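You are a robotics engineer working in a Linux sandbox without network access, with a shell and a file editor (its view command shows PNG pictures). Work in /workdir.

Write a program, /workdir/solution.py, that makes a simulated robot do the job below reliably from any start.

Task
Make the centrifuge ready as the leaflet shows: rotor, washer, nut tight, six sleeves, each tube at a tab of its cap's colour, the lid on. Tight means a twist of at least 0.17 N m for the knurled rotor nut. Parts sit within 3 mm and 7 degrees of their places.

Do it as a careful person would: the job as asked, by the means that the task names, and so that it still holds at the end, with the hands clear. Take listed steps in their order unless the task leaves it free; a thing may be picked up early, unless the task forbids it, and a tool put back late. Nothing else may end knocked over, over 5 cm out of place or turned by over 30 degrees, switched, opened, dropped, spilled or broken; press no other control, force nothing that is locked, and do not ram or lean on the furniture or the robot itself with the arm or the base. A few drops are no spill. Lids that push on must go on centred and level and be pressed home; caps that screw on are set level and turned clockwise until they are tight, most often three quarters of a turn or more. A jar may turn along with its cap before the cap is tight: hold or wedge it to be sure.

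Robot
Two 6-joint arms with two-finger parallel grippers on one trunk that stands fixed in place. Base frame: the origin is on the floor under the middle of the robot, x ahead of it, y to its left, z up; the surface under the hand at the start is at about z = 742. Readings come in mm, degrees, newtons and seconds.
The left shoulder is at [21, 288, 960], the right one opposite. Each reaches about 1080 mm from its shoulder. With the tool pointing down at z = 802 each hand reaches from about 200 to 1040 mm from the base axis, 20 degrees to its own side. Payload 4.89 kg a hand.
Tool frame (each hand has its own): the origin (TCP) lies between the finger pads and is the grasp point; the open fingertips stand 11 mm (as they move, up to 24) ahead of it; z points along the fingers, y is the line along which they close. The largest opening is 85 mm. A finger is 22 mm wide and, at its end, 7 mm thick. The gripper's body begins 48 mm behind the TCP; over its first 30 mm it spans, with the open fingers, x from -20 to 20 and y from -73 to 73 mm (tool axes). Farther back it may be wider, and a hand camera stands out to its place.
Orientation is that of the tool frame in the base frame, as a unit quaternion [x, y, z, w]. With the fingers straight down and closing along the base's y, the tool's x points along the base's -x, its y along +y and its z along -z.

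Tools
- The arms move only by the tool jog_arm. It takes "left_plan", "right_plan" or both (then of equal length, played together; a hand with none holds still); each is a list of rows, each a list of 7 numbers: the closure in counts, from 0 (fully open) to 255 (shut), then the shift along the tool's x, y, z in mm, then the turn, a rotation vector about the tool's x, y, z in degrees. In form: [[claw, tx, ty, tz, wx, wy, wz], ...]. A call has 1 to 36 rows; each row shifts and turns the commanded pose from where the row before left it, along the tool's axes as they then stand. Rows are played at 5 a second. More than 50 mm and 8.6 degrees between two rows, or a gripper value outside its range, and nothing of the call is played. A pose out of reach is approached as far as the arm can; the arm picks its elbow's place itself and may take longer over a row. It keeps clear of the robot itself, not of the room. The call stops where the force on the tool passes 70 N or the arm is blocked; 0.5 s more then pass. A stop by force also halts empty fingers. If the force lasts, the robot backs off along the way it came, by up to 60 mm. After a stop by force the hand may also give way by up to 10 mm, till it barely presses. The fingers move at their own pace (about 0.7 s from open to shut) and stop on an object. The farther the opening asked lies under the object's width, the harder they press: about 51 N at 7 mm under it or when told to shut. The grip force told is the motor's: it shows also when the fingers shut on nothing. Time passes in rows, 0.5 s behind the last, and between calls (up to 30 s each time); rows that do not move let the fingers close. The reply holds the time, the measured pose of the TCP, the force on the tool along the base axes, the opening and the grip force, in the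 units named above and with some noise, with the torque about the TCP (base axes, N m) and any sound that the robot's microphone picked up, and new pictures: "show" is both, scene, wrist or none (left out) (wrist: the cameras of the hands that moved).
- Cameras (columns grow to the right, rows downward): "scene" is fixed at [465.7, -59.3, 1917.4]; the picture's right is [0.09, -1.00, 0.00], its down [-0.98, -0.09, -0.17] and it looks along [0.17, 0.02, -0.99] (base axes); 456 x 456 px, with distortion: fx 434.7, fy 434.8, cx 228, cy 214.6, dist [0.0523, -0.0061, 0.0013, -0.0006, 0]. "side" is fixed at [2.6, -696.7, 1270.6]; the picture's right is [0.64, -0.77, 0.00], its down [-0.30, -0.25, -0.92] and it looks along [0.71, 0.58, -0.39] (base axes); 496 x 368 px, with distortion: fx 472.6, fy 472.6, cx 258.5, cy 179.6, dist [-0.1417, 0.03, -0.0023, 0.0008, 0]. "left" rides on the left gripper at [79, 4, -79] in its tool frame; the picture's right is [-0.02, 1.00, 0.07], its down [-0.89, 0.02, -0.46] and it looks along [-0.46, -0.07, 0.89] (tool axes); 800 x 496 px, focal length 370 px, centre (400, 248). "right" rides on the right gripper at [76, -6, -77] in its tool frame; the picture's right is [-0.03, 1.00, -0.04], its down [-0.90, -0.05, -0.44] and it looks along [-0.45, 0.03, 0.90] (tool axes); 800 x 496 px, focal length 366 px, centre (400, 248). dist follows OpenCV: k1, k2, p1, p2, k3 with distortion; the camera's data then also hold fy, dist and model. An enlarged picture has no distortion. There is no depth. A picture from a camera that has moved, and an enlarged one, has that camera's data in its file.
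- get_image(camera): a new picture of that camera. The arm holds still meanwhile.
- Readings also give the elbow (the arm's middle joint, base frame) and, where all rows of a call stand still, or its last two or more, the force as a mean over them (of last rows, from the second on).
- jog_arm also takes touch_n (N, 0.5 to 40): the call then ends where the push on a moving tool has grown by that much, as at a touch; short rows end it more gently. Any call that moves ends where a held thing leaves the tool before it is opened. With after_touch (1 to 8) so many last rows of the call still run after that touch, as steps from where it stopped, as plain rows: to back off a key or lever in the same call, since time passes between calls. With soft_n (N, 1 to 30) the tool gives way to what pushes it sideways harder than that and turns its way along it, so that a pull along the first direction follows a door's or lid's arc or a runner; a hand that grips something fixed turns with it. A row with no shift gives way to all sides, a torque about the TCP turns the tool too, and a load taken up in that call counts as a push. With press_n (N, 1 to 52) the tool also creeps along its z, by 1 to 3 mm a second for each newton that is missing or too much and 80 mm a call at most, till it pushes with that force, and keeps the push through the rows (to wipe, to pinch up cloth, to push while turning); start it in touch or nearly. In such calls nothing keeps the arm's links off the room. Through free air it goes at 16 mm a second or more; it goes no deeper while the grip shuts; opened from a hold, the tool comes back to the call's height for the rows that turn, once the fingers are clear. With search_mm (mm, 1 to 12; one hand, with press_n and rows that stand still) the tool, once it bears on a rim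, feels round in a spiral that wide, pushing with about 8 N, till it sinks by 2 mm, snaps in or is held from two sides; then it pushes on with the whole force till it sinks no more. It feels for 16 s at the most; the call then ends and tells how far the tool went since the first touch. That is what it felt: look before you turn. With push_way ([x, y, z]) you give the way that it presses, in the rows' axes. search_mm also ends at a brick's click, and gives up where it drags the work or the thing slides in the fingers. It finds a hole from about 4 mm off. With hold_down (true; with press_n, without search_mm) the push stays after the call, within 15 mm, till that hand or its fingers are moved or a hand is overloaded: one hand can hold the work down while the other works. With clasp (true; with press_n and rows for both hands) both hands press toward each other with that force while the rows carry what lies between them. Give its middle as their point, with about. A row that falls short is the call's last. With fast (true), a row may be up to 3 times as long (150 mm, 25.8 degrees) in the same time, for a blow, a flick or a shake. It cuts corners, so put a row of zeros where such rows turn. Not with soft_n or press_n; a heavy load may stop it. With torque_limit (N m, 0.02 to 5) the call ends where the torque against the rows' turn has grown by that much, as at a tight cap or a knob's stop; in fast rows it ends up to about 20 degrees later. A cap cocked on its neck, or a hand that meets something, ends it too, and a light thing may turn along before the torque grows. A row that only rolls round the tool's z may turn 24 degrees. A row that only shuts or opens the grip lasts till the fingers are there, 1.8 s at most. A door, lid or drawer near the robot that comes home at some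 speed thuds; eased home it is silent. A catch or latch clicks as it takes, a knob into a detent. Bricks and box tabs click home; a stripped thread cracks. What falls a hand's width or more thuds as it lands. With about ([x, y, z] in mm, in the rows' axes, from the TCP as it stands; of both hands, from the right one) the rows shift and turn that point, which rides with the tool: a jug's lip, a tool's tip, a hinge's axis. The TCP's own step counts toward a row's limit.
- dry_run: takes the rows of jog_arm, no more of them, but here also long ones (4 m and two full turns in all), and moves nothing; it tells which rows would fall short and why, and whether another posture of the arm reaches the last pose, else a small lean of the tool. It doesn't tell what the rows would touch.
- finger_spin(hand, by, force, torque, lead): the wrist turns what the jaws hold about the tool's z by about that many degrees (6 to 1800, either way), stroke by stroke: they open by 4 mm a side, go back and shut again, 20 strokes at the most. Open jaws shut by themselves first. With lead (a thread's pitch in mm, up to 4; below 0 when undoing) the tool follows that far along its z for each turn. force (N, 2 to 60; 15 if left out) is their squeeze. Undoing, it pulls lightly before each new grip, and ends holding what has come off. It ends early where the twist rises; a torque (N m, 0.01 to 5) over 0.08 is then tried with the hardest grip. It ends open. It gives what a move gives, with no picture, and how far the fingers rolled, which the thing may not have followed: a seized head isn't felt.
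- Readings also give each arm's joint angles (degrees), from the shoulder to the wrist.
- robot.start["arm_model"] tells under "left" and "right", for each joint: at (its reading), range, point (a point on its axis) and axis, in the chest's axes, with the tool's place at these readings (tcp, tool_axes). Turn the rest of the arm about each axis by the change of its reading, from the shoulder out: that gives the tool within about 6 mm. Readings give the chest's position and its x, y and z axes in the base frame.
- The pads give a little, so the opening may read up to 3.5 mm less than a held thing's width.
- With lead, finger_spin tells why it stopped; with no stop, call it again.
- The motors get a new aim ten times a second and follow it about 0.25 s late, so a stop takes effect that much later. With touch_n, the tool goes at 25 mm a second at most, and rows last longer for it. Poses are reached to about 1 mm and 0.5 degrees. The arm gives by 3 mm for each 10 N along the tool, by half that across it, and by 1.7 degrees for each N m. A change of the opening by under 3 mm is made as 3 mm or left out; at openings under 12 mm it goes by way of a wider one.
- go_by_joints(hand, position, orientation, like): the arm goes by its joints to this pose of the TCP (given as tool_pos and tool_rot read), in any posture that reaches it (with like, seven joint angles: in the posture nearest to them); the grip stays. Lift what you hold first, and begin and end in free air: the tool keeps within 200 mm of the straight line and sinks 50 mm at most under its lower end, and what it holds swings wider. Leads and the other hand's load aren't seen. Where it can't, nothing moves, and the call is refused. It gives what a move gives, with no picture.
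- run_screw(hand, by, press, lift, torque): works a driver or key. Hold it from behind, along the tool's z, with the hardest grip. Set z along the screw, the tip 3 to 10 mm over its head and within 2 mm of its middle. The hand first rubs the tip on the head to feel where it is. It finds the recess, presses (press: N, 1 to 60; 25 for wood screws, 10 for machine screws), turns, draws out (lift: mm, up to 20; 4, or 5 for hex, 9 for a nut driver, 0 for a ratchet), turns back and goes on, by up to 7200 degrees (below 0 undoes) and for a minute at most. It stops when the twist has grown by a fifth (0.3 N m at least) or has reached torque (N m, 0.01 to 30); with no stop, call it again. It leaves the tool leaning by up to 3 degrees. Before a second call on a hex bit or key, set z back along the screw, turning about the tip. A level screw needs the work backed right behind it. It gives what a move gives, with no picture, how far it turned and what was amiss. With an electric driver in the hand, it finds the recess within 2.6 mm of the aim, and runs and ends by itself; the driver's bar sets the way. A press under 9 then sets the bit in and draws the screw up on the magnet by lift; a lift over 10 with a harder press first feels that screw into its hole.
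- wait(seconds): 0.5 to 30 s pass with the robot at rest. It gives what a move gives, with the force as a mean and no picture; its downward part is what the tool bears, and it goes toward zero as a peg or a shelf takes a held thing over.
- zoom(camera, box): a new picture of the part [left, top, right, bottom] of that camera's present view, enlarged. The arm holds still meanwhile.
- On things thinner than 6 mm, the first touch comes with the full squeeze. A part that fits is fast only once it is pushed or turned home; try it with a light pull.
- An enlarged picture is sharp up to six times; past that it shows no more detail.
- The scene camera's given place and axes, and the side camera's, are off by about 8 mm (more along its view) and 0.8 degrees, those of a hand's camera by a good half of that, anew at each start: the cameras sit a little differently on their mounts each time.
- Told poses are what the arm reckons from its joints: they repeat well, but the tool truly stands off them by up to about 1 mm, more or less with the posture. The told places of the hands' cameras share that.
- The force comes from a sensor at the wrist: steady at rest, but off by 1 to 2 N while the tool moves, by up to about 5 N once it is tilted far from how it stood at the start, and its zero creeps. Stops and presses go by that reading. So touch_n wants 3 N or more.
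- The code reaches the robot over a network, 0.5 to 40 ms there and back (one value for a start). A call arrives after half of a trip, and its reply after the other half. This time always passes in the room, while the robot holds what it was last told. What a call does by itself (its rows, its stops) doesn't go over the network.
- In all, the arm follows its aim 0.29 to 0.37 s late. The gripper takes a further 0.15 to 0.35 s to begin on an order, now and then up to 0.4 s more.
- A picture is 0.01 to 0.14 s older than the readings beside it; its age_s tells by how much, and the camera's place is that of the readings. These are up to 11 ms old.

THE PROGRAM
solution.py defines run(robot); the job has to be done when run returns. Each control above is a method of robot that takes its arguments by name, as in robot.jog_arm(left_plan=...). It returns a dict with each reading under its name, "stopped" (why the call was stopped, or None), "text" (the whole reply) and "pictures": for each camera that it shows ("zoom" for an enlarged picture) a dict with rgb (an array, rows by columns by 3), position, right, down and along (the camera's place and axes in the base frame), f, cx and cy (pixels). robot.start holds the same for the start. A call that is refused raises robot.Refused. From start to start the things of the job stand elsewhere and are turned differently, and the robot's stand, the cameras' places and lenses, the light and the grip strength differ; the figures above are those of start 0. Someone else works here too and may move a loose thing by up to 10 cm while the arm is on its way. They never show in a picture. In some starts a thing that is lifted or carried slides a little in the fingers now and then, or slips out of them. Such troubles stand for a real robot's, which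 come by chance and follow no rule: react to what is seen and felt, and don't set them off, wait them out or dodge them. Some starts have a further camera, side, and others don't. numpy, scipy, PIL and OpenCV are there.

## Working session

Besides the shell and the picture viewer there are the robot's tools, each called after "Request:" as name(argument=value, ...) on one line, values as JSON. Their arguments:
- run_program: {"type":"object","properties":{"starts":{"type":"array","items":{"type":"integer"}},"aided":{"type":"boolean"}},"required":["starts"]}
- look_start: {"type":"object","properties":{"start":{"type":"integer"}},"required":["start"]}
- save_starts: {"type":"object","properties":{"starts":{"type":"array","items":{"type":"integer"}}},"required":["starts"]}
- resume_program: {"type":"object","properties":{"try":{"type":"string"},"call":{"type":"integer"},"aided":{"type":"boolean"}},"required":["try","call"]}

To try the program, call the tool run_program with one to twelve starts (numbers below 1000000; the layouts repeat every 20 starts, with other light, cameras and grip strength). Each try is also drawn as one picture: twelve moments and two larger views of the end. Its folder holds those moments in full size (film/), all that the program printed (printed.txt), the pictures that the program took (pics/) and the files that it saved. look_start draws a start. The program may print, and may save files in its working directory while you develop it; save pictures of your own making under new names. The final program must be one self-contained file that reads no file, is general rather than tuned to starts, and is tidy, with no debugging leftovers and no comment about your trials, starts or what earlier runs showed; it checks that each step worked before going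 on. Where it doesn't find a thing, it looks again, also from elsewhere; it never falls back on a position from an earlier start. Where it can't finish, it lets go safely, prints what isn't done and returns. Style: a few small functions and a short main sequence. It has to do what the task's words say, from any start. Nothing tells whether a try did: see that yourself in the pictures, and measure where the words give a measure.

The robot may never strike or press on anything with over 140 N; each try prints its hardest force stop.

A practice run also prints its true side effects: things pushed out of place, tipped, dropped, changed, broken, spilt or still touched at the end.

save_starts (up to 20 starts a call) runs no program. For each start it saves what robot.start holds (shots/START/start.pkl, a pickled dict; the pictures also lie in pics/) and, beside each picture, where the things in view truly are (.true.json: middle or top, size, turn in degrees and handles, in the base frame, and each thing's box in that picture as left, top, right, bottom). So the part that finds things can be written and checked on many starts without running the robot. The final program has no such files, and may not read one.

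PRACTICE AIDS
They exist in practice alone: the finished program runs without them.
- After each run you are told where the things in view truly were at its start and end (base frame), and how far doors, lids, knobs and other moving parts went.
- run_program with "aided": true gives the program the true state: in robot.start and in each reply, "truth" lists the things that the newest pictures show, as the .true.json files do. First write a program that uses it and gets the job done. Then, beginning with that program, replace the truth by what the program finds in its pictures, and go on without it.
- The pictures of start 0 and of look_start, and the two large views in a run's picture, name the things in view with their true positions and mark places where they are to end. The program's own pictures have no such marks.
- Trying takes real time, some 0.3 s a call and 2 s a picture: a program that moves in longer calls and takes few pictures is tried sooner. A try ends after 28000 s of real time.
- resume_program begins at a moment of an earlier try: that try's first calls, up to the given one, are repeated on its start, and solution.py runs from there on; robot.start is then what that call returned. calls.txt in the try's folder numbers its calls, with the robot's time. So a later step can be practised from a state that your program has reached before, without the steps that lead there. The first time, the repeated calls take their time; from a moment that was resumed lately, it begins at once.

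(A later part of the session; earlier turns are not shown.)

View /workdir/pics/scenes0.png

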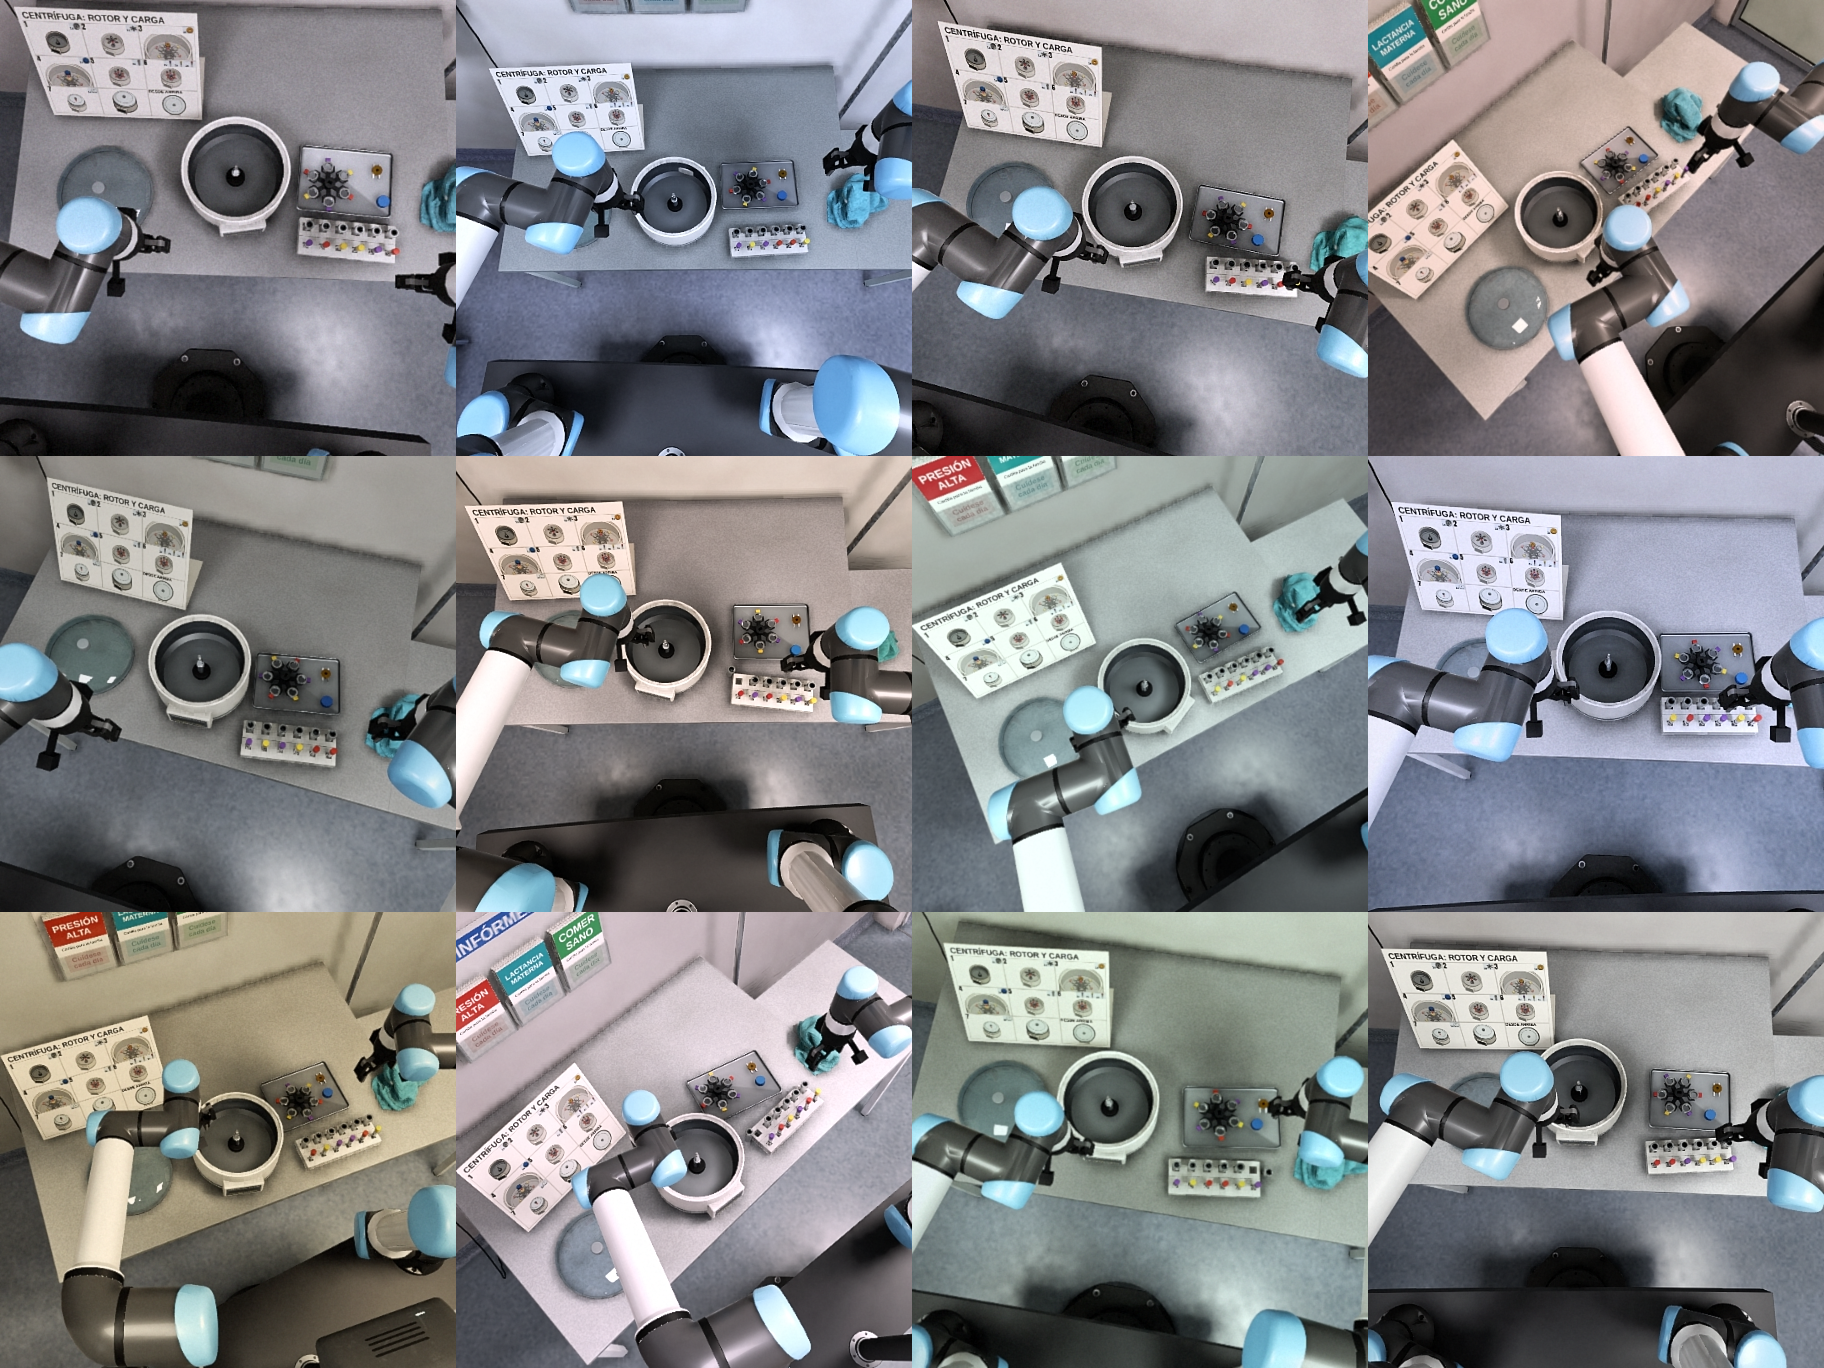

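View /workdir/pics/scenes1.png

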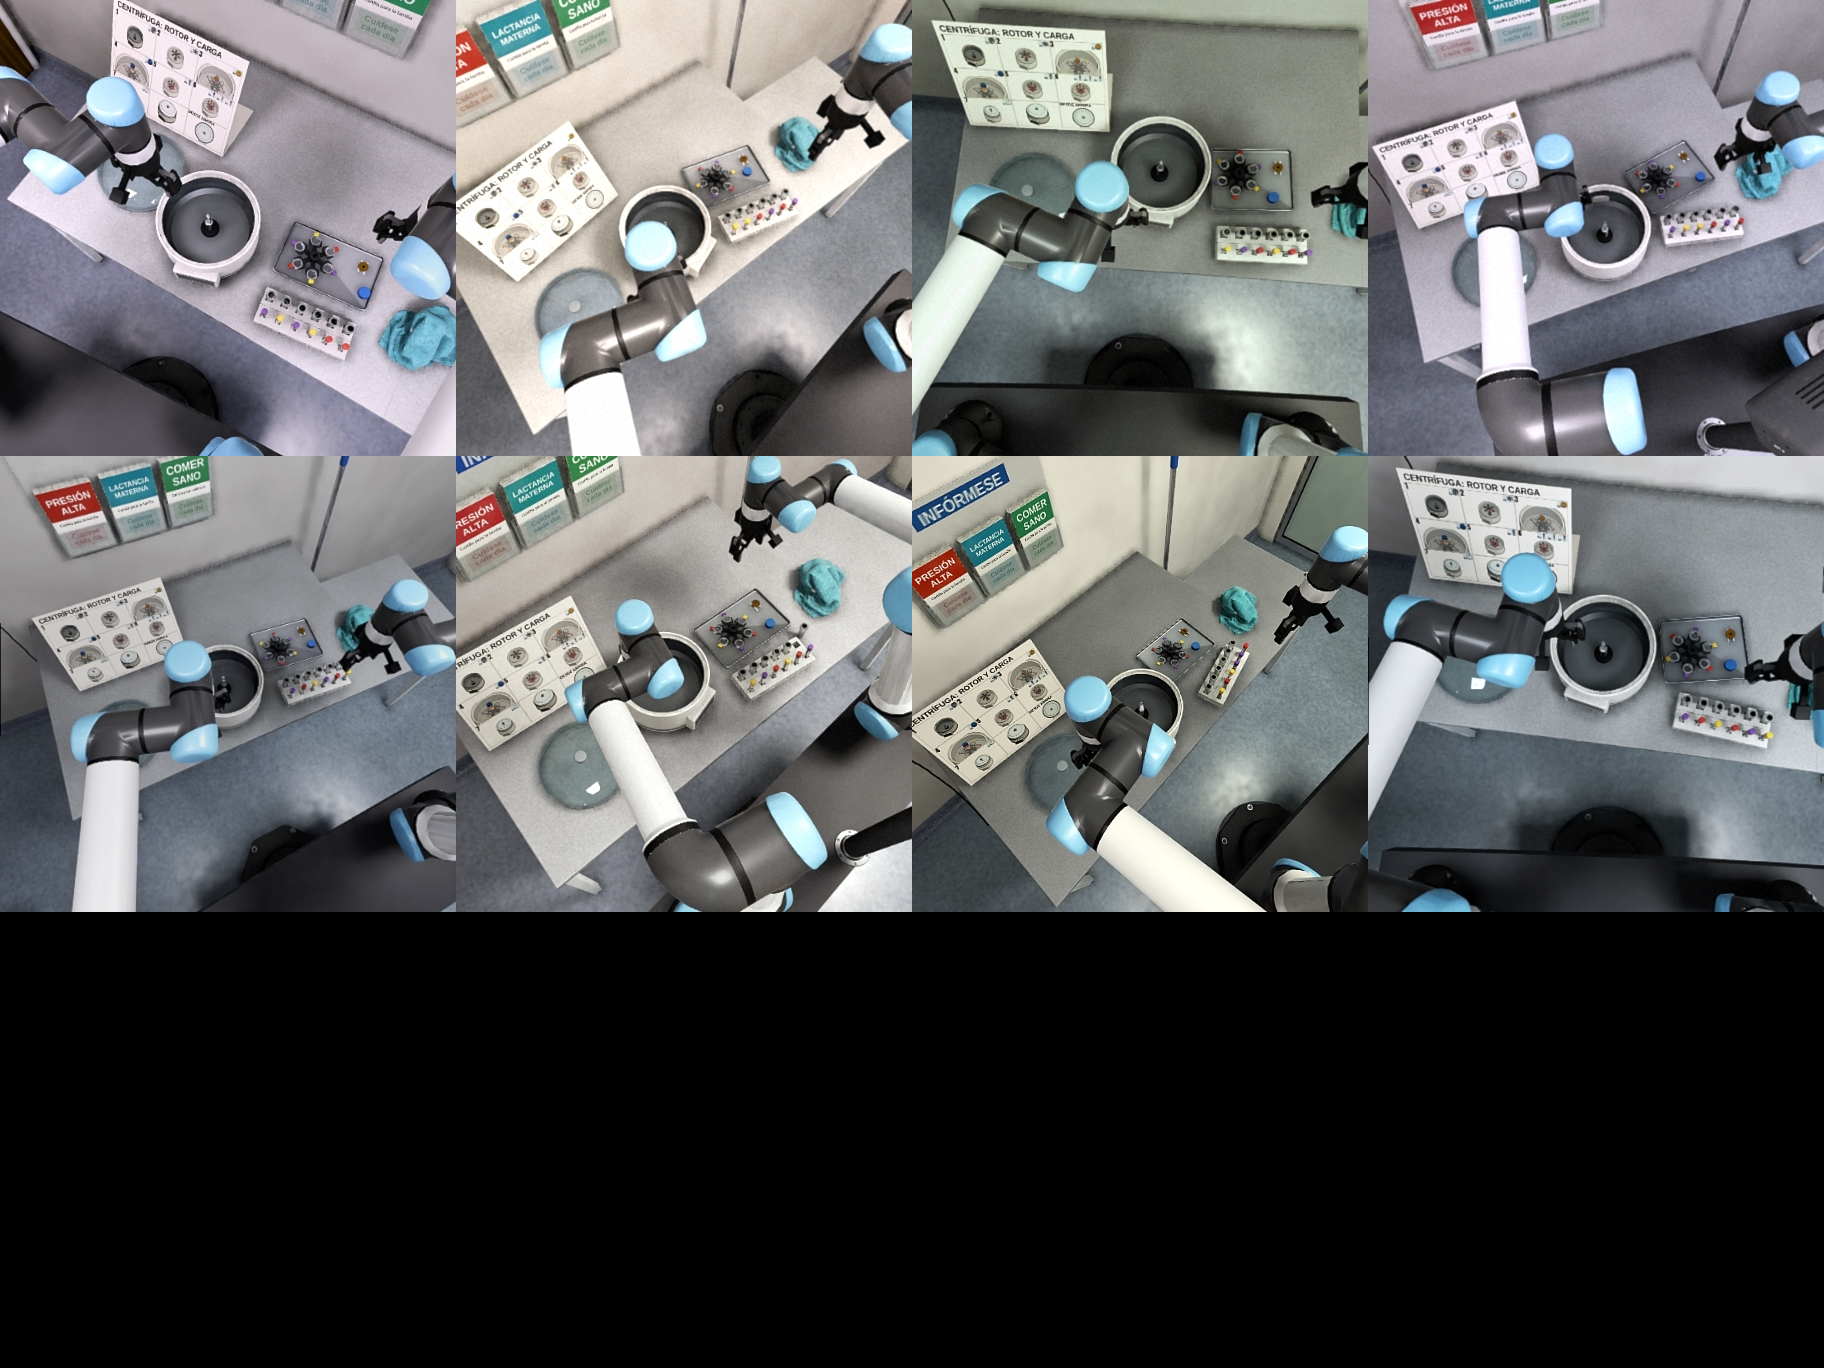

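```bash
cd /workdir; cat > tab.py <<'E'
import json,glob,pickle,numpy as np
for s in range(20):
    T={}
    for f in glob.glob(f'shots/{s}/pics/*.true.json'):
        for t in json.load(open(f))['things']:
            T[(t['name'],tuple(t['centre']))]=t
    d=pickle.load(open(f'shots/{s}/start.pkl','rb'))
    print('==',s,d['left_tool_pos'],d['right_tool_pos'],d['left_tool_rot'],d['right_tool_rot'],d['chest position'],'scene',d['pictures']['scene']['position'],d['pictures']['scene']['f'],list(d['pictures']), d['pictures']['right']['f'],d['pictures']['right']['rgb'].shape)
    for n in sorted(set(k[0] for k in T)):
        L=[t for k,t in T.items() if k[0]==n]
        if len(L)==1: print('  ',n,L[0]['centre'],L[0]['size'],L[0]['yaw'],L[0]['tilt'],L[0]['foot_top_z'],{k:v for k,v in L[0].items() if k not in('name','centre','size','yaw','tilt','foot_top_z','box')})
        else: print('  ',n,[tuple(int(x) for x in t['centre']) for t in L],set(tuple(t['size']) for t in L),set(t['tilt'] for t in L))
E
python3 tab.py
```

```text
== 0 [543.7, 135.7, 1080.4] [515.9, -431.8, 1064.9] [0.0, 1.0, 0.0, 0.0] [0.0, 1.0, -0.001, 0.0] [-0.0, 0.2, 960.0] scene [ 465.7  -59.3 1917.4] 434.7 ['scene', 'right', 'left', 'side'] 365.6 (496, 800, 3)
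   benchtop centrifuge [765.0, -45.0, 818.0] [274.0, 287.0, 152.0] -78.0 0 [742.0, 894.0] {}
   domed centrifuge lid [708.0, 308.0, 784.0] [256.0, 256.0, 84.0] -90.0 0 [742.0, 826.0] {}
   purple-capped sample tube [(608, -244, 790), (606, -416, 790)] {(16.0, 16.0, 88.0)} {0}
   red-capped sample tube [(608, -287, 790), (605, -459, 790)] {(16.0, 16.0, 88.0)} {0}
   rotor washer [832.0, -430.0, 757.0] [28.0, 27.0, 5.0] -93.0 0 [755.0, 760.0] {}
   six-armed rotor [783.0, -300.0, 761.0] [150.0, 137.0, 30.0] -116.0 0 [746.0, 776.0] {}
   tube sleeve [(657, -244, 780), (656, -287, 780), (656, -330, 780), (655, -373, 780), (655, -416, 780), (654, -459, 780)] {(26.0, 24.0, 68.0)} {0}
   yellow-capped sample tube [(606, -373, 790), (607, -330, 790)] {(16.0, 16.0, 88.0)} {0}
== 1 [541.0, 146.7, 1121.9] [659.6, -417.0, 1113.1] [0.0, 1.0, 0.0, 0.0] [0.0, 1.0, 0.0, 0.0] [-0.0, 0.0, 959.7] scene [ 280.8  -52.  1903. ] 345.9 ['scene', 'right', 'left', 'side'] 400.0 (496, 800, 3)
   benchtop centrifuge [677.0, 26.0, 824.0] [274.0, 287.0, 152.0] 73.0 0 [748.0, 900.0] {}
   domed centrifuge lid [646.0, 380.0, 790.0] [256.0, 256.0, 84.0] -9.0 0 [748.0, 832.0] {}
   purple-capped sample tube [(528, -185, 796), (536, -270, 796)] {(16.0, 16.0, 88.0)} {0}
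   red-capped sample tube [(540, -313, 796), (544, -356, 796)] {(16.0, 16.0, 88.0)} {0}
   rotor washer [812.0, -350.0, 762.0] [28.0, 27.0, 5.0] 94.0 0 [759.0, 764.0] {}
   six-armed rotor [761.0, -234.0, 767.0] [150.0, 137.0, 30.0] -74.0 0 [752.0, 782.0] {}
   tube sleeve [(576, -180, 786), (580, -223, 786), (584, -266, 786), (589, -309, 786), (593, -351, 786), (597, -394, 786)] {(26.0, 24.0, 68.0)} {0}
   yellow-capped sample tube [(532, -228, 796), (548, -399, 796)] {(16.0, 16.0, 88.0)} {0}
== 2 [549.2, 111.1, 1109.1] [617.2, -392.3, 1045.1] [0.0, 1.0, 0.0, 0.0] [0.001, 1.0, 0.0, 0.0] [-0.1, 0.1, 959.8] scene [ 422.6  -65.6 1938.4] 411.7 ['scene', 'right', 'left', 'side'] 360.3 (496, 800, 3)
   benchtop centrifuge [750.0, 49.0, 823.0] [274.0, 287.0, 152.0] -65.0 0 [747.0, 899.0] {}
   domed centrifuge lid [694.0, 407.0, 789.0] [256.0, 256.0, 84.0] -105.0 0 [747.0, 831.0] {}
   purple-capped sample tube [(623, -221, 795), (649, -347, 795)] {(16.0, 16.0, 88.0)} {0}
   red-capped sample tube [(632, -263, 795), (658, -389, 795)] {(16.0, 16.0, 88.0)} {0}
   rotor washer [870.0, -335.0, 762.0] [28.0, 27.0, 5.0] 94.0 0 [760.0, 765.0] {}
   six-armed rotor [818.0, -220.0, 767.0] [150.0, 137.0, 30.0] -92.0 0 [752.0, 782.0] {}
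   tube sleeve [(671, -211, 785), (680, -253, 785), (688, -295, 785), (697, -337, 785), (706, -379, 785), (715, -421, 785)] {(26.0, 24.0, 68.0)} {0}
   yellow-capped sample tube [(667, -431, 795), (641, -305, 795)] {(16.0, 16.0, 88.0)} {0}
== 3 [534.6, 167.2, 1072.6] [591.0, -215.3, 1065.5] [0.0, 1.0, 0.0, 0.0] [-0.001, 1.0, -0.002, 0.0] [-0.0, -0.0, 960.0] scene [ 431.2  349.5 1872.4] 348.3 ['scene', 'right', 'left', 'side'] 438.6 (496, 800, 3)
   benchtop centrifuge [789.0, 131.0, 824.0] [274.0, 287.0, 152.0] -81.0 0 [748.0, 900.0] {}
   domed centrifuge lid [691.0, 437.0, 790.0] [256.0, 256.0, 84.0] -64.0 0 [748.0, 832.0] {}
   purple-capped sample tube [(649, -303, 796), (653, -217, 796)] {(16.0, 16.0, 88.0)} {0}
   red-capped sample tube [(657, -131, 796), (660, -88, 796)] {(16.0, 16.0, 88.0)} {0}
   rotor washer [883.0, -273.0, 762.0] [28.0, 27.0, 5.0] 89.0 0 [759.0, 764.0] {}
   six-armed rotor [842.0, -160.0, 767.0] [150.0, 137.0, 30.0] 159.0 0 [752.0, 782.0] {}
   tube sleeve [(709, -91, 786), (706, -134, 786), (704, -177, 786), (702, -220, 786), (700, -263, 786), (698, -306, 786)] {(26.0, 24.0, 68.0)} {0}
   yellow-capped sample tube [(655, -174, 796), (651, -260, 796)] {(16.0, 16.0, 88.0)} {0}
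== 4 [471.0, 52.3, 1116.8] [613.8, -523.6, 1108.0] [0.0, 1.0, 0.0, 0.0] [0.0, 1.0, -0.001, 0.0] [0.0, 0.1, 960.2] scene [ 338.1 -260.3 1878.6] 416.5 ['scene', 'right', 'left', 'side'] 409.9 (496, 800, 3)
   benchtop centrifuge [768.0, -59.0, 823.0] [274.0, 287.0, 152.0] -86.0 0 [747.0, 899.0] {}
   domed centrifuge lid [752.0, 285.0, 789.0] [256.0, 256.0, 84.0] 17.0 0 [747.0, 831.0] {}
   purple-capped sample tube [(606, -242, 795), (620, -327, 795)] {(16.0, 16.0, 88.0)} {0}
   red-capped sample tube [(635, -412, 795), (642, -454, 795)] {(16.0, 16.0, 88.0)} {0}
   rotor washer [881.0, -403.0, 762.0] [28.0, 27.0, 5.0] -85.0 0 [759.0, 764.0] {}
   six-armed rotor [837.0, -290.0, 766.0] [150.0, 137.0, 30.0] 160.0 0 [751.0, 781.0] {}
   tube sleeve [(654, -234, 785), (662, -276, 785), (669, -319, 785), (676, -361, 785), (683, -403, 785), (690, -446, 785)] {(26.0, 24.0, 68.0)} {0}
   yellow-capped sample tube [(613, -284, 795), (627, -369, 795)] {(16.0, 16.0, 88.0)} {0}
== 5 [613.7, 92.6, 1038.1] [523.4, -347.7, 1034.8] [0.0, 1.0, 0.0, 0.0] [0.001, 1.0, 0.001, 0.0] [-0.1, -0.0, 960.0] scene [ 325.2  -21.1 1930.3] 365.2 ['scene', 'right', 'left', 'side'] 435.7 (496, 800, 3)
   benchtop centrifuge [657.0, 1.0, 818.0] [274.0, 287.0, 152.0] -108.0 0 [742.0, 894.0] {}
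   domed centrifuge lid [700.0, 307.0, 784.0] [256.0, 256.0, 84.0] -108.0 0 [742.0, 826.0] {}
   purple-capped sample tube [(497, -260, 790), (476, -387, 790)] {(16.0, 16.0, 88.0)} {0}
   red-capped sample tube [(504, -218, 790), (490, -302, 790)] {(16.0, 16.0, 88.0)} {0}
   rotor washer [750.0, -438.0, 757.0] [28.0, 27.0, 5.0] -89.0 0 [754.0, 759.0] {}
   six-armed rotor [721.0, -311.0, 761.0] [150.0, 137.0, 30.0] 118.0 0 [746.0, 776.0] {}
   tube sleeve [(584, -200, 776), (546, -268, 780), (538, -311, 780), (531, -353, 780), (524, -395, 780), (517, -438, 780)] {(26.0, 24.0, 68.0)} {0}
   yellow-capped sample tube [(483, -345, 790), (468, -430, 790)] {(16.0, 16.0, 88.0)} {0}
== 6 [635.0, 192.4, 1062.3] [654.2, -429.0, 1029.9] [0.0, 1.0, 0.0, 0.001] [0.001, 1.0, 0.0, 0.0] [-0.1, -0.1, 960.0] scene [ 486.5  176.1 1907.2] 367.8 ['scene', 'right', 'left', 'side'] 420.2 (496, 800, 3)
   benchtop centrifuge [739.0, 25.0, 815.0] [274.0, 287.0, 152.0] -67.0 0 [739.0, 891.0] {}
   domed centrifuge lid [772.0, 377.0, 781.0] [256.0, 256.0, 84.0] -14.0 0 [739.0, 823.0] {}
   purple-capped sample tube [(609, -333, 787), (614, -290, 787)] {(16.0, 16.0, 88.0)} {0}
   red-capped sample tube [(623, -204, 787), (605, -376, 787)] {(16.0, 16.0, 88.0)} {0}
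   rotor washer [856.0, -387.0, 754.0] [28.0, 27.0, 5.0] 95.0 0 [752.0, 757.0] {}
   six-armed rotor [822.0, -263.0, 758.0] [150.0, 137.0, 30.0] -130.0 0 [743.0, 773.0] {}
   tube sleeve [(676, -167, 777), (671, -210, 777), (667, -252, 777), (663, -295, 777), (658, -338, 777), (654, -381, 777)] {(26.0, 24.0, 68.0)} {0}
   yellow-capped sample tube [(627, -162, 787), (618, -247, 787)] {(16.0, 16.0, 88.0)} {0}
== 7 [546.2, 125.8, 1101.5] [529.5, -285.2, 1078.5] [0.0, 1.0, 0.0, 0.0] [0.002, 1.0, 0.001, 0.001] [0.2, -0.2, 960.0] scene [ 291.3   27.6 1883.5] 422.0 ['scene', 'right', 'left', 'side'] 422.7 (496, 800, 3)
   benchtop centrifuge [729.0, -11.0, 817.0] [274.0, 287.0, 152.0] -175.0 0 [741.0, 893.0] {}
   domed centrifuge lid [722.0, 342.0, 783.0] [256.0, 256.0, 84.0] 88.0 0 [741.0, 825.0] {}
   purple-capped sample tube [(574, -265, 789), (572, -308, 789)] {(16.0, 16.0, 88.0)} {0}
   red-capped sample tube [(569, -394, 789), (575, -222, 789)] {(16.0, 16.0, 88.0)} {0}
   rotor washer [794.0, -397.0, 756.0] [28.0, 27.0, 5.0] 88.0 0 [754.0, 759.0] {}
   six-armed rotor [754.0, -286.0, 761.0] [150.0, 137.0, 30.0] 8.0 0 [746.0, 776.0] {}
   tube sleeve [(626, -181, 779), (624, -224, 779), (623, -267, 779), (621, -310, 779), (619, -353, 779), (618, -396, 779)] {(26.0, 24.0, 68.0)} {0}
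   yellow-capped sample tube [(577, -179, 789), (570, -351, 789)] {(16.0, 16.0, 88.0)} {0}
== 8 [559.2, 29.5, 1029.2] [490.5, -484.3, 1060.1] [0.0, 1.0, 0.0, 0.0] [0.0, 1.0, 0.0, 0.0] [-0.0, -0.0, 960.1] scene [  54.5  183.5 2204.1] 496.1 ['scene', 'right', 'left', 'side'] 416.2 (496, 800, 3)
   benchtop centrifuge [559.0, -115.0, 812.0] [274.0, 287.0, 152.0] -108.0 0 [736.0, 888.0] {}
   domed centrifuge lid [634.0, 211.0, 778.0] [256.0, 256.0, 84.0] -82.0 0 [736.0, 820.0] {}
   purple-capped sample tube [(416, -434, 784), (420, -391, 784)] {(16.0, 16.0, 88.0)} {0}
   red-capped sample tube [(428, -305, 784), (412, -477, 784)] {(16.0, 16.0, 88.0)} {0}
   rotor washer [670.0, -486.0, 751.0] [28.0, 27.0, 5.0] -113.0 0 [748.0, 753.0] {}
   six-armed rotor [626.0, -380.0, 755.0] [150.0, 137.0, 30.0] 63.0 0 [740.0, 770.0] {}
   tube sleeve [(477, -310, 774), (473, -353, 774), (469, -395, 774), (465, -438, 774), (461, -481, 774), (457, -524, 774)] {(26.0, 24.0, 68.0)} {0}
   yellow-capped sample tube [(424, -348, 784), (409, -519, 784)] {(16.0, 16.0, 88.0)} {0}
== 9 [605.5, 158.8, 1028.5] [526.8, -352.8, 1089.7] [0.001, 1.0, 0.0, 0.001] [-0.001, 1.0, 0.0, 0.0] [0.0, -0.1, 959.9] scene [ 162.   354.5 2211.8] 501.2 ['scene', 'right', 'left', 'side'] 424.6 (496, 800, 3)
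   benchtop centrifuge [579.0, 29.0, 822.0] [274.0, 287.0, 152.0] -90.0 0 [746.0, 898.0] {}
   domed centrifuge lid [559.0, 402.0, 788.0] [256.0, 256.0, 84.0] -156.0 0 [746.0, 830.0] {}
   purple-capped sample tube [(525, -328, 794), (510, -199, 794)] {(16.0, 16.0, 88.0)} {0}
   red-capped sample tube [(515, -242, 794), (530, -370, 794)] {(16.0, 16.0, 88.0)} {0}
   rotor washer [761.0, -345.0, 760.0] [28.0, 27.0, 5.0] 79.0 0 [758.0, 763.0] {}
   six-armed rotor [759.0, -196.0, 765.0] [150.0, 137.0, 30.0] -81.0 0 [750.0, 780.0] {}
   tube sleeve [(568, -164, 780), (564, -237, 784), (569, -279, 784), (574, -322, 784), (578, -365, 784), (583, -407, 784)] {(26.0, 24.0, 68.0)} {0}
   yellow-capped sample tube [(535, -413, 794), (520, -285, 794)] {(16.0, 16.0, 88.0)} {0}
== 10 [534.2, 169.7, 1107.9] [714.3, -339.3, 1028.5] [0.0, 1.0, -0.001, 0.0] [0.0, 1.0, 0.0, 0.0] [0.0, 0.0, 960.1] scene [ 321.7  -27.4 2234.5] 532.8 ['scene', 'right', 'left', 'side'] 393.4 (496, 800, 3)
   benchtop centrifuge [724.0, 115.0, 812.0] [274.0, 287.0, 152.0] -87.0 0 [736.0, 888.0] {}
   domed centrifuge lid [699.0, 422.0, 778.0] [256.0, 256.0, 84.0] -104.0 0 [736.0, 820.0] {}
   purple-capped sample tube [(550, -101, 784), (580, -314, 784)] {(16.0, 16.0, 88.0)} {0}
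   red-capped sample tube [(562, -186, 784), (568, -229, 784)] {(16.0, 16.0, 88.0)} {0}
   rotor washer [828.0, -316.0, 750.0] [28.0, 27.0, 5.0] 95.0 0 [747.0, 752.0] {}
   six-armed rotor [775.0, -193.0, 755.0] [150.0, 137.0, 30.0] 14.0 0 [740.0, 770.0] {}
   tube sleeve [(598, -94, 774), (604, -137, 774), (610, -180, 774), (616, -222, 774), (622, -265, 774), (621, -343, 770)] {(26.0, 24.0, 68.0)} {0}
   yellow-capped sample tube [(574, -272, 784), (556, -144, 784)] {(16.0, 16.0, 88.0)} {0}
== 11 [558.7, 41.6, 1085.9] [521.9, -388.6, 1096.7] [0.001, 1.0, 0.001, 0.0] [0.0, 1.0, 0.0, 0.001] [-0.1, 0.1, 959.8] scene [ 349.2  -59.1 1921.5] 391.7 ['scene', 'right', 'left', 'side'] 441.3 (496, 800, 3)
   benchtop centrifuge [713.0, -23.0, 822.0] [274.0, 287.0, 152.0] -92.0 0 [746.0, 898.0] {}
   domed centrifuge lid [662.0, 270.0, 788.0] [256.0, 256.0, 84.0] -105.0 0 [746.0, 830.0] {}
   purple-capped sample tube [(513, -332, 794), (520, -461, 794)] {(16.0, 16.0, 88.0)} {0}
   red-capped sample tube [(510, -289, 794), (508, -246, 794)] {(16.0, 16.0, 88.0)} {0}
   rotor washer [752.0, -452.0, 761.0] [28.0, 27.0, 5.0] 84.0 0 [758.0, 763.0] {}
   six-armed rotor [732.0, -329.0, 765.0] [150.0, 137.0, 30.0] -91.0 0 [750.0, 780.0] {}
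   tube sleeve [(557, -243, 784), (559, -286, 784), (562, -329, 784), (564, -372, 784), (567, -415, 784), (569, -458, 784)] {(26.0, 24.0, 68.0)} {0}
   yellow-capped sample tube [(515, -375, 794), (518, -418, 794)] {(16.0, 16.0, 88.0)} {0}
== 12 [550.5, 107.3, 1080.7] [627.4, -415.6, 1116.8] [-0.001, 1.0, 0.0, 0.001] [-0.001, 1.0, 0.0, -0.001] [-0.1, 0.1, 959.9] scene [ 271.  -224.1 1899.6] 427.2 ['scene', 'right', 'left', 'side'] 389.7 (496, 800, 3)
   benchtop centrifuge [592.0, 10.0, 811.0] [274.0, 287.0, 152.0] -78.0 0 [735.0, 887.0] {}
   domed centrifuge lid [686.0, 284.0, 777.0] [256.0, 256.0, 84.0] 174.0 0 [735.0, 819.0] {}
   purple-capped sample tube [(450, -305, 783), (447, -219, 783)] {(16.0, 16.0, 88.0)} {0}
   red-capped sample tube [(453, -391, 783), (455, -434, 783)] {(16.0, 16.0, 88.0)} {0}
   rotor washer [689.0, -416.0, 750.0] [28.0, 27.0, 5.0] 90.0 0 [747.0, 752.0] {}
   six-armed rotor [656.0, -282.0, 754.0] [150.0, 137.0, 30.0] 136.0 0 [739.0, 769.0] {}
   tube sleeve [(496, -218, 773), (498, -261, 773), (499, -304, 773), (501, -347, 773), (502, -390, 773), (504, -433, 773)] {(26.0, 24.0, 68.0)} {0}
   yellow-capped sample tube [(452, -348, 783), (449, -262, 783)] {(16.0, 16.0, 88.0)} {0}
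== 13 [557.7, 56.6, 1056.5] [533.4, -474.2, 1110.3] [0.0, 1.0, 0.0, 0.0] [0.0, 1.0, 0.0, 0.0] [-0.1, -0.0, 960.0] scene [ 389.3  151.4 1825. ] 352.6 ['scene', 'right', 'left', 'side'] 433.3 (496, 800, 3)
   benchtop centrifuge [723.0, -112.0, 810.0] [274.0, 287.0, 152.0] -75.0 0 [734.0, 886.0] {}
   domed centrifuge lid [739.0, 229.0, 776.0] [256.0, 256.0, 84.0] -107.0 0 [734.0, 818.0] {}
   purple-capped sample tube [(522, -484, 782), (550, -403, 782)] {(16.0, 16.0, 88.0)} {0}
   red-capped sample tube [(536, -444, 782), (564, -363, 782)] {(16.0, 16.0, 88.0)} {0}
   rotor washer [769.0, -530.0, 749.0] [28.0, 27.0, 5.0] 70.0 0 [747.0, 752.0] {}
   six-armed rotor [782.0, -397.0, 753.0] [150.0, 137.0, 30.0] -170.0 0 [738.0, 768.0] {}
   tube sleeve [(639, -298, 772), (625, -338, 772), (610, -379, 772), (596, -419, 772), (582, -460, 772), (568, -501, 772)] {(26.0, 24.0, 68.0)} {0}
   yellow-capped sample tube [(578, -322, 782), (593, -281, 782)] {(16.0, 16.0, 88.0)} {0}
== 14 [555.5, 72.8, 1072.0] [620.9, -419.6, 1038.1] [0.0, 1.0, 0.0, -0.001] [0.001, 1.0, 0.0, 0.0] [0.1, 0.1, 959.9] scene [ 393.9    8.8 1928.3] 406.1 ['scene', 'right', 'left', 'side'] 439.8 (496, 800, 3)
   benchtop centrifuge [750.0, -34.0, 816.0] [274.0, 287.0, 152.0] -98.0 0 [740.0, 892.0] {}
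   domed centrifuge lid [685.0, 334.0, 782.0] [256.0, 256.0, 84.0] -71.0 0 [740.0, 824.0] {}
   purple-capped sample tube [(538, -268, 788), (536, -440, 788)] {(16.0, 16.0, 88.0)} {0}
   red-capped sample tube [(537, -311, 788), (536, -397, 788)] {(16.0, 16.0, 88.0)} {0}
   rotor washer [797.0, -389.0, 754.0] [28.0, 27.0, 5.0] 91.0 0 [752.0, 757.0] {}
   six-armed rotor [772.0, -270.0, 759.0] [150.0, 137.0, 30.0] -7.0 0 [744.0, 774.0] {}
   tube sleeve [(587, -225, 778), (586, -268, 778), (586, -311, 778), (586, -354, 778), (585, -397, 778), (585, -440, 778)] {(26.0, 24.0, 68.0)} {0}
   yellow-capped sample tube [(537, -354, 788), (538, -225, 788)] {(16.0, 16.0, 88.0)} {0}
== 15 [503.1, 246.7, 1084.2] [514.2, -223.2, 1109.0] [0.0, 1.0, 0.0, 0.0] [0.001, 1.0, 0.0, 0.0] [0.1, 0.2, 960.2] scene [ -16.   297.9 2168.9] 476.3 ['scene', 'right', 'left', 'side'] 359.6 (496, 800, 3)
   benchtop centrifuge [539.0, 123.0, 811.0] [274.0, 287.0, 152.0] 81.0 0 [735.0, 887.0] {}
   domed centrifuge lid [533.0, 476.0, 777.0] [256.0, 256.0, 84.0] -60.0 0 [735.0, 819.0] {}
   purple-capped sample tube [(487, -81, 783), (465, -251, 783)] {(16.0, 16.0, 88.0)} {0}
   red-capped sample tube [(459, -294, 783), (470, -209, 783)] {(16.0, 16.0, 88.0)} {0}
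   rotor washer [765.0, -225.0, 749.0] [28.0, 27.0, 5.0] 103.0 0 [747.0, 752.0] {}
   six-armed rotor [704.0, -109.0, 754.0] [150.0, 137.0, 30.0] -123.0 0 [739.0, 769.0] {}
   tube sleeve [(535, -87, 773), (530, -130, 773), (524, -172, 773), (519, -215, 773), (513, -258, 773), (508, -300, 773)] {(26.0, 24.0, 68.0)} {0}
   yellow-capped sample tube [(481, -123, 783), (476, -166, 783)] {(16.0, 16.0, 88.0)} {0}
== 16 [551.4, 102.0, 1122.6] [522.4, -369.7, 1057.1] [-0.001, 1.0, 0.0, 0.0] [0.0, 1.0, 0.0, -0.001] [-0.0, 0.2, 959.9] scene [ 275.7  138.4 1879.9] 329.0 ['scene', 'right', 'left', 'side'] 441.3 (496, 800, 3)
   benchtop centrifuge [727.0, -23.0, 824.0] [274.0, 287.0, 152.0] 164.0 0 [748.0, 900.0] {}
   domed centrifuge lid [740.0, 350.0, 790.0] [256.0, 256.0, 84.0] 165.0 0 [748.0, 832.0] {}
   purple-capped sample tube [(599, -236, 796), (583, -363, 796)] {(16.0, 16.0, 88.0)} {0}
   red-capped sample tube [(594, -278, 796), (577, -406, 796)] {(16.0, 16.0, 88.0)} {0}
   rotor washer [834.0, -428.0, 762.0] [28.0, 27.0, 5.0] -96.0 0 [760.0, 765.0] {}
   six-armed rotor [805.0, -303.0, 767.0] [150.0, 137.0, 30.0] 164.0 0 [752.0, 782.0] {}
   tube sleeve [(648, -242, 786), (642, -284, 786), (637, -327, 786), (631, -370, 786), (626, -412, 786), (620, -455, 786)] {(26.0, 24.0, 68.0)} {0}
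   yellow-capped sample tube [(588, -321, 796), (572, -449, 796)] {(16.0, 16.0, 88.0)} {0}
== 17 [542.1, 142.8, 1062.0] [653.1, -364.2, 1028.4] [0.0, 1.0, 0.0, -0.001] [0.0, 1.0, 0.0, 0.001] [0.0, -0.1, 960.0] scene [ 107.1  453.7 2192.2] 504.1 ['scene', 'right', 'left', 'side'] 380.2 (496, 800, 3)
   benchtop centrifuge [582.0, 36.0, 822.0] [274.0, 287.0, 152.0] -78.0 0 [746.0, 898.0] {}
   domed centrifuge lid [577.0, 362.0, 788.0] [256.0, 256.0, 84.0] 73.0 0 [746.0, 830.0] {}
   purple-capped sample tube [(360, -362, 794), (392, -193, 794)] {(16.0, 16.0, 88.0)} {0}
   red-capped sample tube [(368, -320, 794), (384, -235, 794)] {(16.0, 16.0, 88.0)} {0}
   rotor washer [608.0, -403.0, 761.0] [28.0, 27.0, 5.0] 91.0 0 [759.0, 764.0] {}
   six-armed rotor [587.0, -271.0, 765.0] [150.0, 137.0, 30.0] -142.0 0 [750.0, 780.0] {}
   tube sleeve [(448, -160, 784), (440, -202, 784), (432, -244, 784), (424, -287, 784), (416, -329, 784), (426, -419, 780)] {(26.0, 24.0, 68.0)} {0}
   yellow-capped sample tube [(376, -278, 794), (400, -151, 794)] {(16.0, 16.0, 88.0)} {0}
== 18 [600.2, 410.3, 1100.5] [528.8, -186.3, 1107.4] [0.0, 1.0, 0.0, 0.0] [0.001, 1.0, -0.001, -0.001] [0.1, 0.0, 959.9] scene [ 360.7  505.7 1886.9] 337.1 ['scene', 'right', 'left', 'side'] 405.9 (496, 800, 3)
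   benchtop centrifuge [702.0, 202.0, 812.0] [274.0, 287.0, 152.0] -107.0 0 [736.0, 888.0] {}
   domed centrifuge lid [731.0, 510.0, 778.0] [256.0, 256.0, 84.0] -177.0 0 [736.0, 820.0] {}
   purple-capped sample tube [(638, -227, 784), (624, -186, 784)] {(16.0, 16.0, 88.0)} {0}
   red-capped sample tube [(596, -105, 784), (653, -267, 784)] {(16.0, 16.0, 88.0)} {0}
   rotor washer [884.0, -184.0, 750.0] [28.0, 27.0, 5.0] -88.0 0 [748.0, 753.0] {}
   six-armed rotor [846.0, -72.0, 755.0] [150.0, 137.0, 30.0] -144.0 0 [740.0, 770.0] {}
   tube sleeve [(628, -48, 774), (642, -89, 774), (656, -129, 774), (671, -170, 774), (685, -210, 774), (699, -251, 774)] {(26.0, 24.0, 68.0)} {0}
   yellow-capped sample tube [(582, -64, 784), (610, -145, 784)] {(16.0, 16.0, 88.0)} {0}
== 19 [633.3, 143.2, 1053.9] [556.9, -316.0, 1081.0] [0.001, 1.0, 0.0, 0.001] [0.001, 1.0, 0.0, 0.001] [-0.1, -0.0, 960.0] scene [ 345.9   16.8 1921.9] 428.8 ['scene', 'right', 'left', 'side'] 357.3 (496, 800, 3)
   benchtop centrifuge [679.0, 39.0, 812.0] [274.0, 287.0, 152.0] -107.0 0 [736.0, 888.0] {}
   domed centrifuge lid [671.0, 388.0, 778.0] [256.0, 256.0, 84.0] -152.0 0 [736.0, 820.0] {}
   purple-capped sample tube [(515, -182, 784), (484, -351, 784)] {(16.0, 16.0, 88.0)} {0}
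   red-capped sample tube [(508, -225, 784), (492, -309, 784)] {(16.0, 16.0, 88.0)} {0}
   rotor washer [769.0, -323.0, 752.0] [28.0, 27.0, 5.0] -89.0 0 [749.0, 754.0] {}
   six-armed rotor [712.0, -212.0, 756.0] [150.0, 137.0, 30.0] 49.0 0 [741.0, 771.0] {}
   tube sleeve [(564, -191, 774), (556, -234, 774), (548, -276, 774), (540, -318, 774), (532, -360, 774), (524, -403, 774)] {(26.0, 24.0, 68.0)} {0}
   yellow-capped sample tube [(476, -394, 784), (500, -267, 784)] {(16.0, 16.0, 88.0)} {0}
```

```bash
mkdir -p /workdir/dev; cd /workdir; cat > dev/base.py <<'E'
import pickle, time
import numpy as np, cv2
from scipy.spatial.transform import Rotation as Rot

DOWN = np.array([[-1., 0, 0], [0, 1, 0], [0, 0, -1]])

def down(yaw=0., tilt=0.):
    return Rot.from_euler('z', yaw, degrees=True).as_matrix() @ DOWN @ Rot.from_euler('y', tilt, degrees=True).as_matrix()

def project(pic, P):
    d = np.asarray(P, float) - pic['position']
    z = d @ pic['along']
    x, y = d @ pic['right'] / z, d @ pic['down'] / z
    if pic.get('dist') is not None:
        k1, k2, p1, p2, k3 = pic['dist']
        r2 = x * x + y * y
        g = 1 + r2 * (k1 + r2 * (k2 + r2 * k3))
        x, y = x * g + 2 * p1 * x * y + p2 * (r2 + 2 * x * x), y * g + p1 * (r2 + 2 * y * y) + 2 * p2 * x * y
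    return np.stack([pic['cx'] + pic['f'] * x, pic['cy'] + pic.get('fy', pic['f']) * y], -1)

class Rig:
    def __init__(s, robot):
        s.robot = robot; s.last = robot.start; s.claw = {'left': 0, 'right': 0}; s.n = 0
    def pos(s, h): return np.array(s.last[h + '_tool_pos'], float)
    def rot(s, h): return Rot.from_quat(s.last[h + '_tool_rot']).as_matrix()
    def rows(s, h, p=None, R=None, step=40., turn=8., claw=None, p0=None, R0=None):
        p0 = s.pos(h) if p0 is None else p0; R0 = s.rot(h) if R0 is None else R0
        p = p0 if p is None else np.asarray(p, float); R = R0 if R is None else R
        w = Rot.from_matrix(R0.T @ R).as_rotvec(degrees=True)
        n = max(1, int(np.ceil(max(np.linalg.norm(p - p0) / step, np.linalg.norm(w) / turn))))
        out = []
        c = s.claw[h] if claw is None else claw
        for i in range(n):
            Ri = R0 @ Rot.from_rotvec(w * i / n, degrees=True).as_matrix()
            out.append([c, *map(float, Ri.T @ (p - p0) / n), *map(float, w / n)])
        return out
    def play(s, h, rows, **kw):
        for i in range(0, len(rows), 36):
            s.last = s.robot.jog_arm(**{h + '_plan': rows[i:i + 36]}, **kw)
            if s.last['stopped']: break
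        s.claw[h] = rows[-1][0]
        return s.last
    def move(s, h, p=None, R=None, step=40., turn=8., claw=None, **kw):
        r = s.play(h, s.rows(h, p, R, step, turn, claw), **kw)
        s.show(h, 'move %s' % (None if p is None else np.round(p, 1)))
        return r
    def grip(s, h, claw, n=1):
        r = s.play(h, [[claw, 0, 0, 0, 0, 0, 0]] * n); s.show(h, 'grip %d' % claw); return r
    def show(s, h, tag=''):
        r = s.last
        e = Rot.from_matrix(s.rot(h) @ DOWN.T).as_euler('zyx', degrees=True)
        print('%.1f %s | pos %s rot %s F %s T %s gap %s gf %s stop %s' % (r['time_s'], tag, r[h + '_tool_pos'], e.round(1), r[h + '_wrist_force'], r[h + '_wrist_torque'], r[h + '_finger_gap'], r[h + '_grip_force'], r['stopped']),
              {k: v for k, v in r.items() if not k.startswith(('left_', 'right_', 'chest')) and k not in ('time_s', 'stopped', 'text', 'pictures', 'truth', 'arm_model')})
    def save(s, r, name):
        for c, pic in r['pictures'].items():
            d = dict(pic); d['truth'] = r.get('truth')
            d['read'] = {k: v for k, v in s.last.items() if k not in ('pictures', 'text', 'truth')}
            cv2.imwrite('%s_%s.png' % (name, c), pic['rgb'][..., ::-1]); d.pop('rgb')
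            pickle.dump(d, open('%s_%s.pkl' % (name, c), 'wb'))
    def image(s, cam, name):
        r = s.robot.get_image(camera=cam); s.save(r, name); s.truth = r.get('truth'); return r['pictures'][cam]
    def zoom(s, cam, pic, P, half, name):
        u, v = project(pic, P)
        H, W = pic['rgb'].shape[:2]
        hw, hh = half, half * H / W
        u = np.clip(u, hw, W - hw); v = np.clip(v, hh, H - hh)
        r = s.robot.zoom(camera=cam, box=[int(u - hw), int(v - hh), int(u + hw), int(v + hh)]); s.save(r, name)
        return r['pictures']['zoom']
E
cat > dev/e1.py <<'E'
def run(robot):
    g = Rig(robot)
    tr = robot.start['truth']
    print(tr)
    things = tr['things'] if isinstance(tr, dict) else tr
    T = {t['name']: np.array(t['centre']) for t in things}
    C = T['benchtop centrifuge']; Ro = T['six-armed rotor']; W = T['rotor washer']; L = T['domed centrifuge lid']
    t0 = time.time()
    r = robot.zoom(camera='scene', box=[10, 0, 210, 130]); g.save(r, 'leaf'); print(r.keys(), r['text'], {k: (v if k != 'rgb' else v.shape) for k, v in r['pictures']['zoom'].items()}, time.time() - t0)
    g.move('left', [800, 330, 1050], down(0, -30))
    print(g.last['text'])
    pic = g.image('left', 'leafL')
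    for i, b in enumerate([[200, 100, 600, 400]]):
        r = robot.zoom(camera='left', box=b); g.save(r, 'leafLz%d' % i); print({k: (v if k != 'rgb' else v.shape) for k, v in r['pictures']['zoom'].items()})
    g.move('left', [L[0] - 30, L[1], 900], down(0))
    pic = g.image('left', 'lid')
    g.move('left', [500, 450, 1050], down(0))
    g.move('right', [Ro[0], Ro[1], 900], down(0))
    pic = g.image('right', 'rotor')
    g.zoom('right', pic, Ro, 200, 'rotor')
    g.zoom('right', pic, Ro, 67, 'rotorhub')
    g.move('right', [W[0] - 30, W[1], 880], down(0))
    pic = g.image('right', 'washer')
    g.zoom('right', pic, W, 80, 'washer')
    g.zoom('right', pic, W + [-85, -20, 0], 80, 'nut')
    g.move('right', [630, -350, 920], down(0))
    pic = g.image('right', 'rack')
    g.zoom('right', pic, [630, -350, 800], 150, 'rack')
    g.move('right', [C[0], C[1], 950], down(0))
    pic = g.image('right', 'cent')
    g.zoom('right', pic, [C[0], C[1], 850], 100, 'cent')
    g.move('right', [C[0] + 77, C[1], 950], down(0))
    pic = g.image('right', 'cent2')
    g.zoom('right', pic, [C[0], C[1], 850], 67, 'cent2')
    g.move('right', [C[0] - 100, C[1], 940], down(0, -20))
    pic = g.image('right', 'cent3')
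    g.zoom('right', pic, [C[0], C[1], 850], 80, 'cent3')
    print(time.time() - t0)
E
cat dev/base.py dev/e1.py > solution.py
```

```text
(no output)
```

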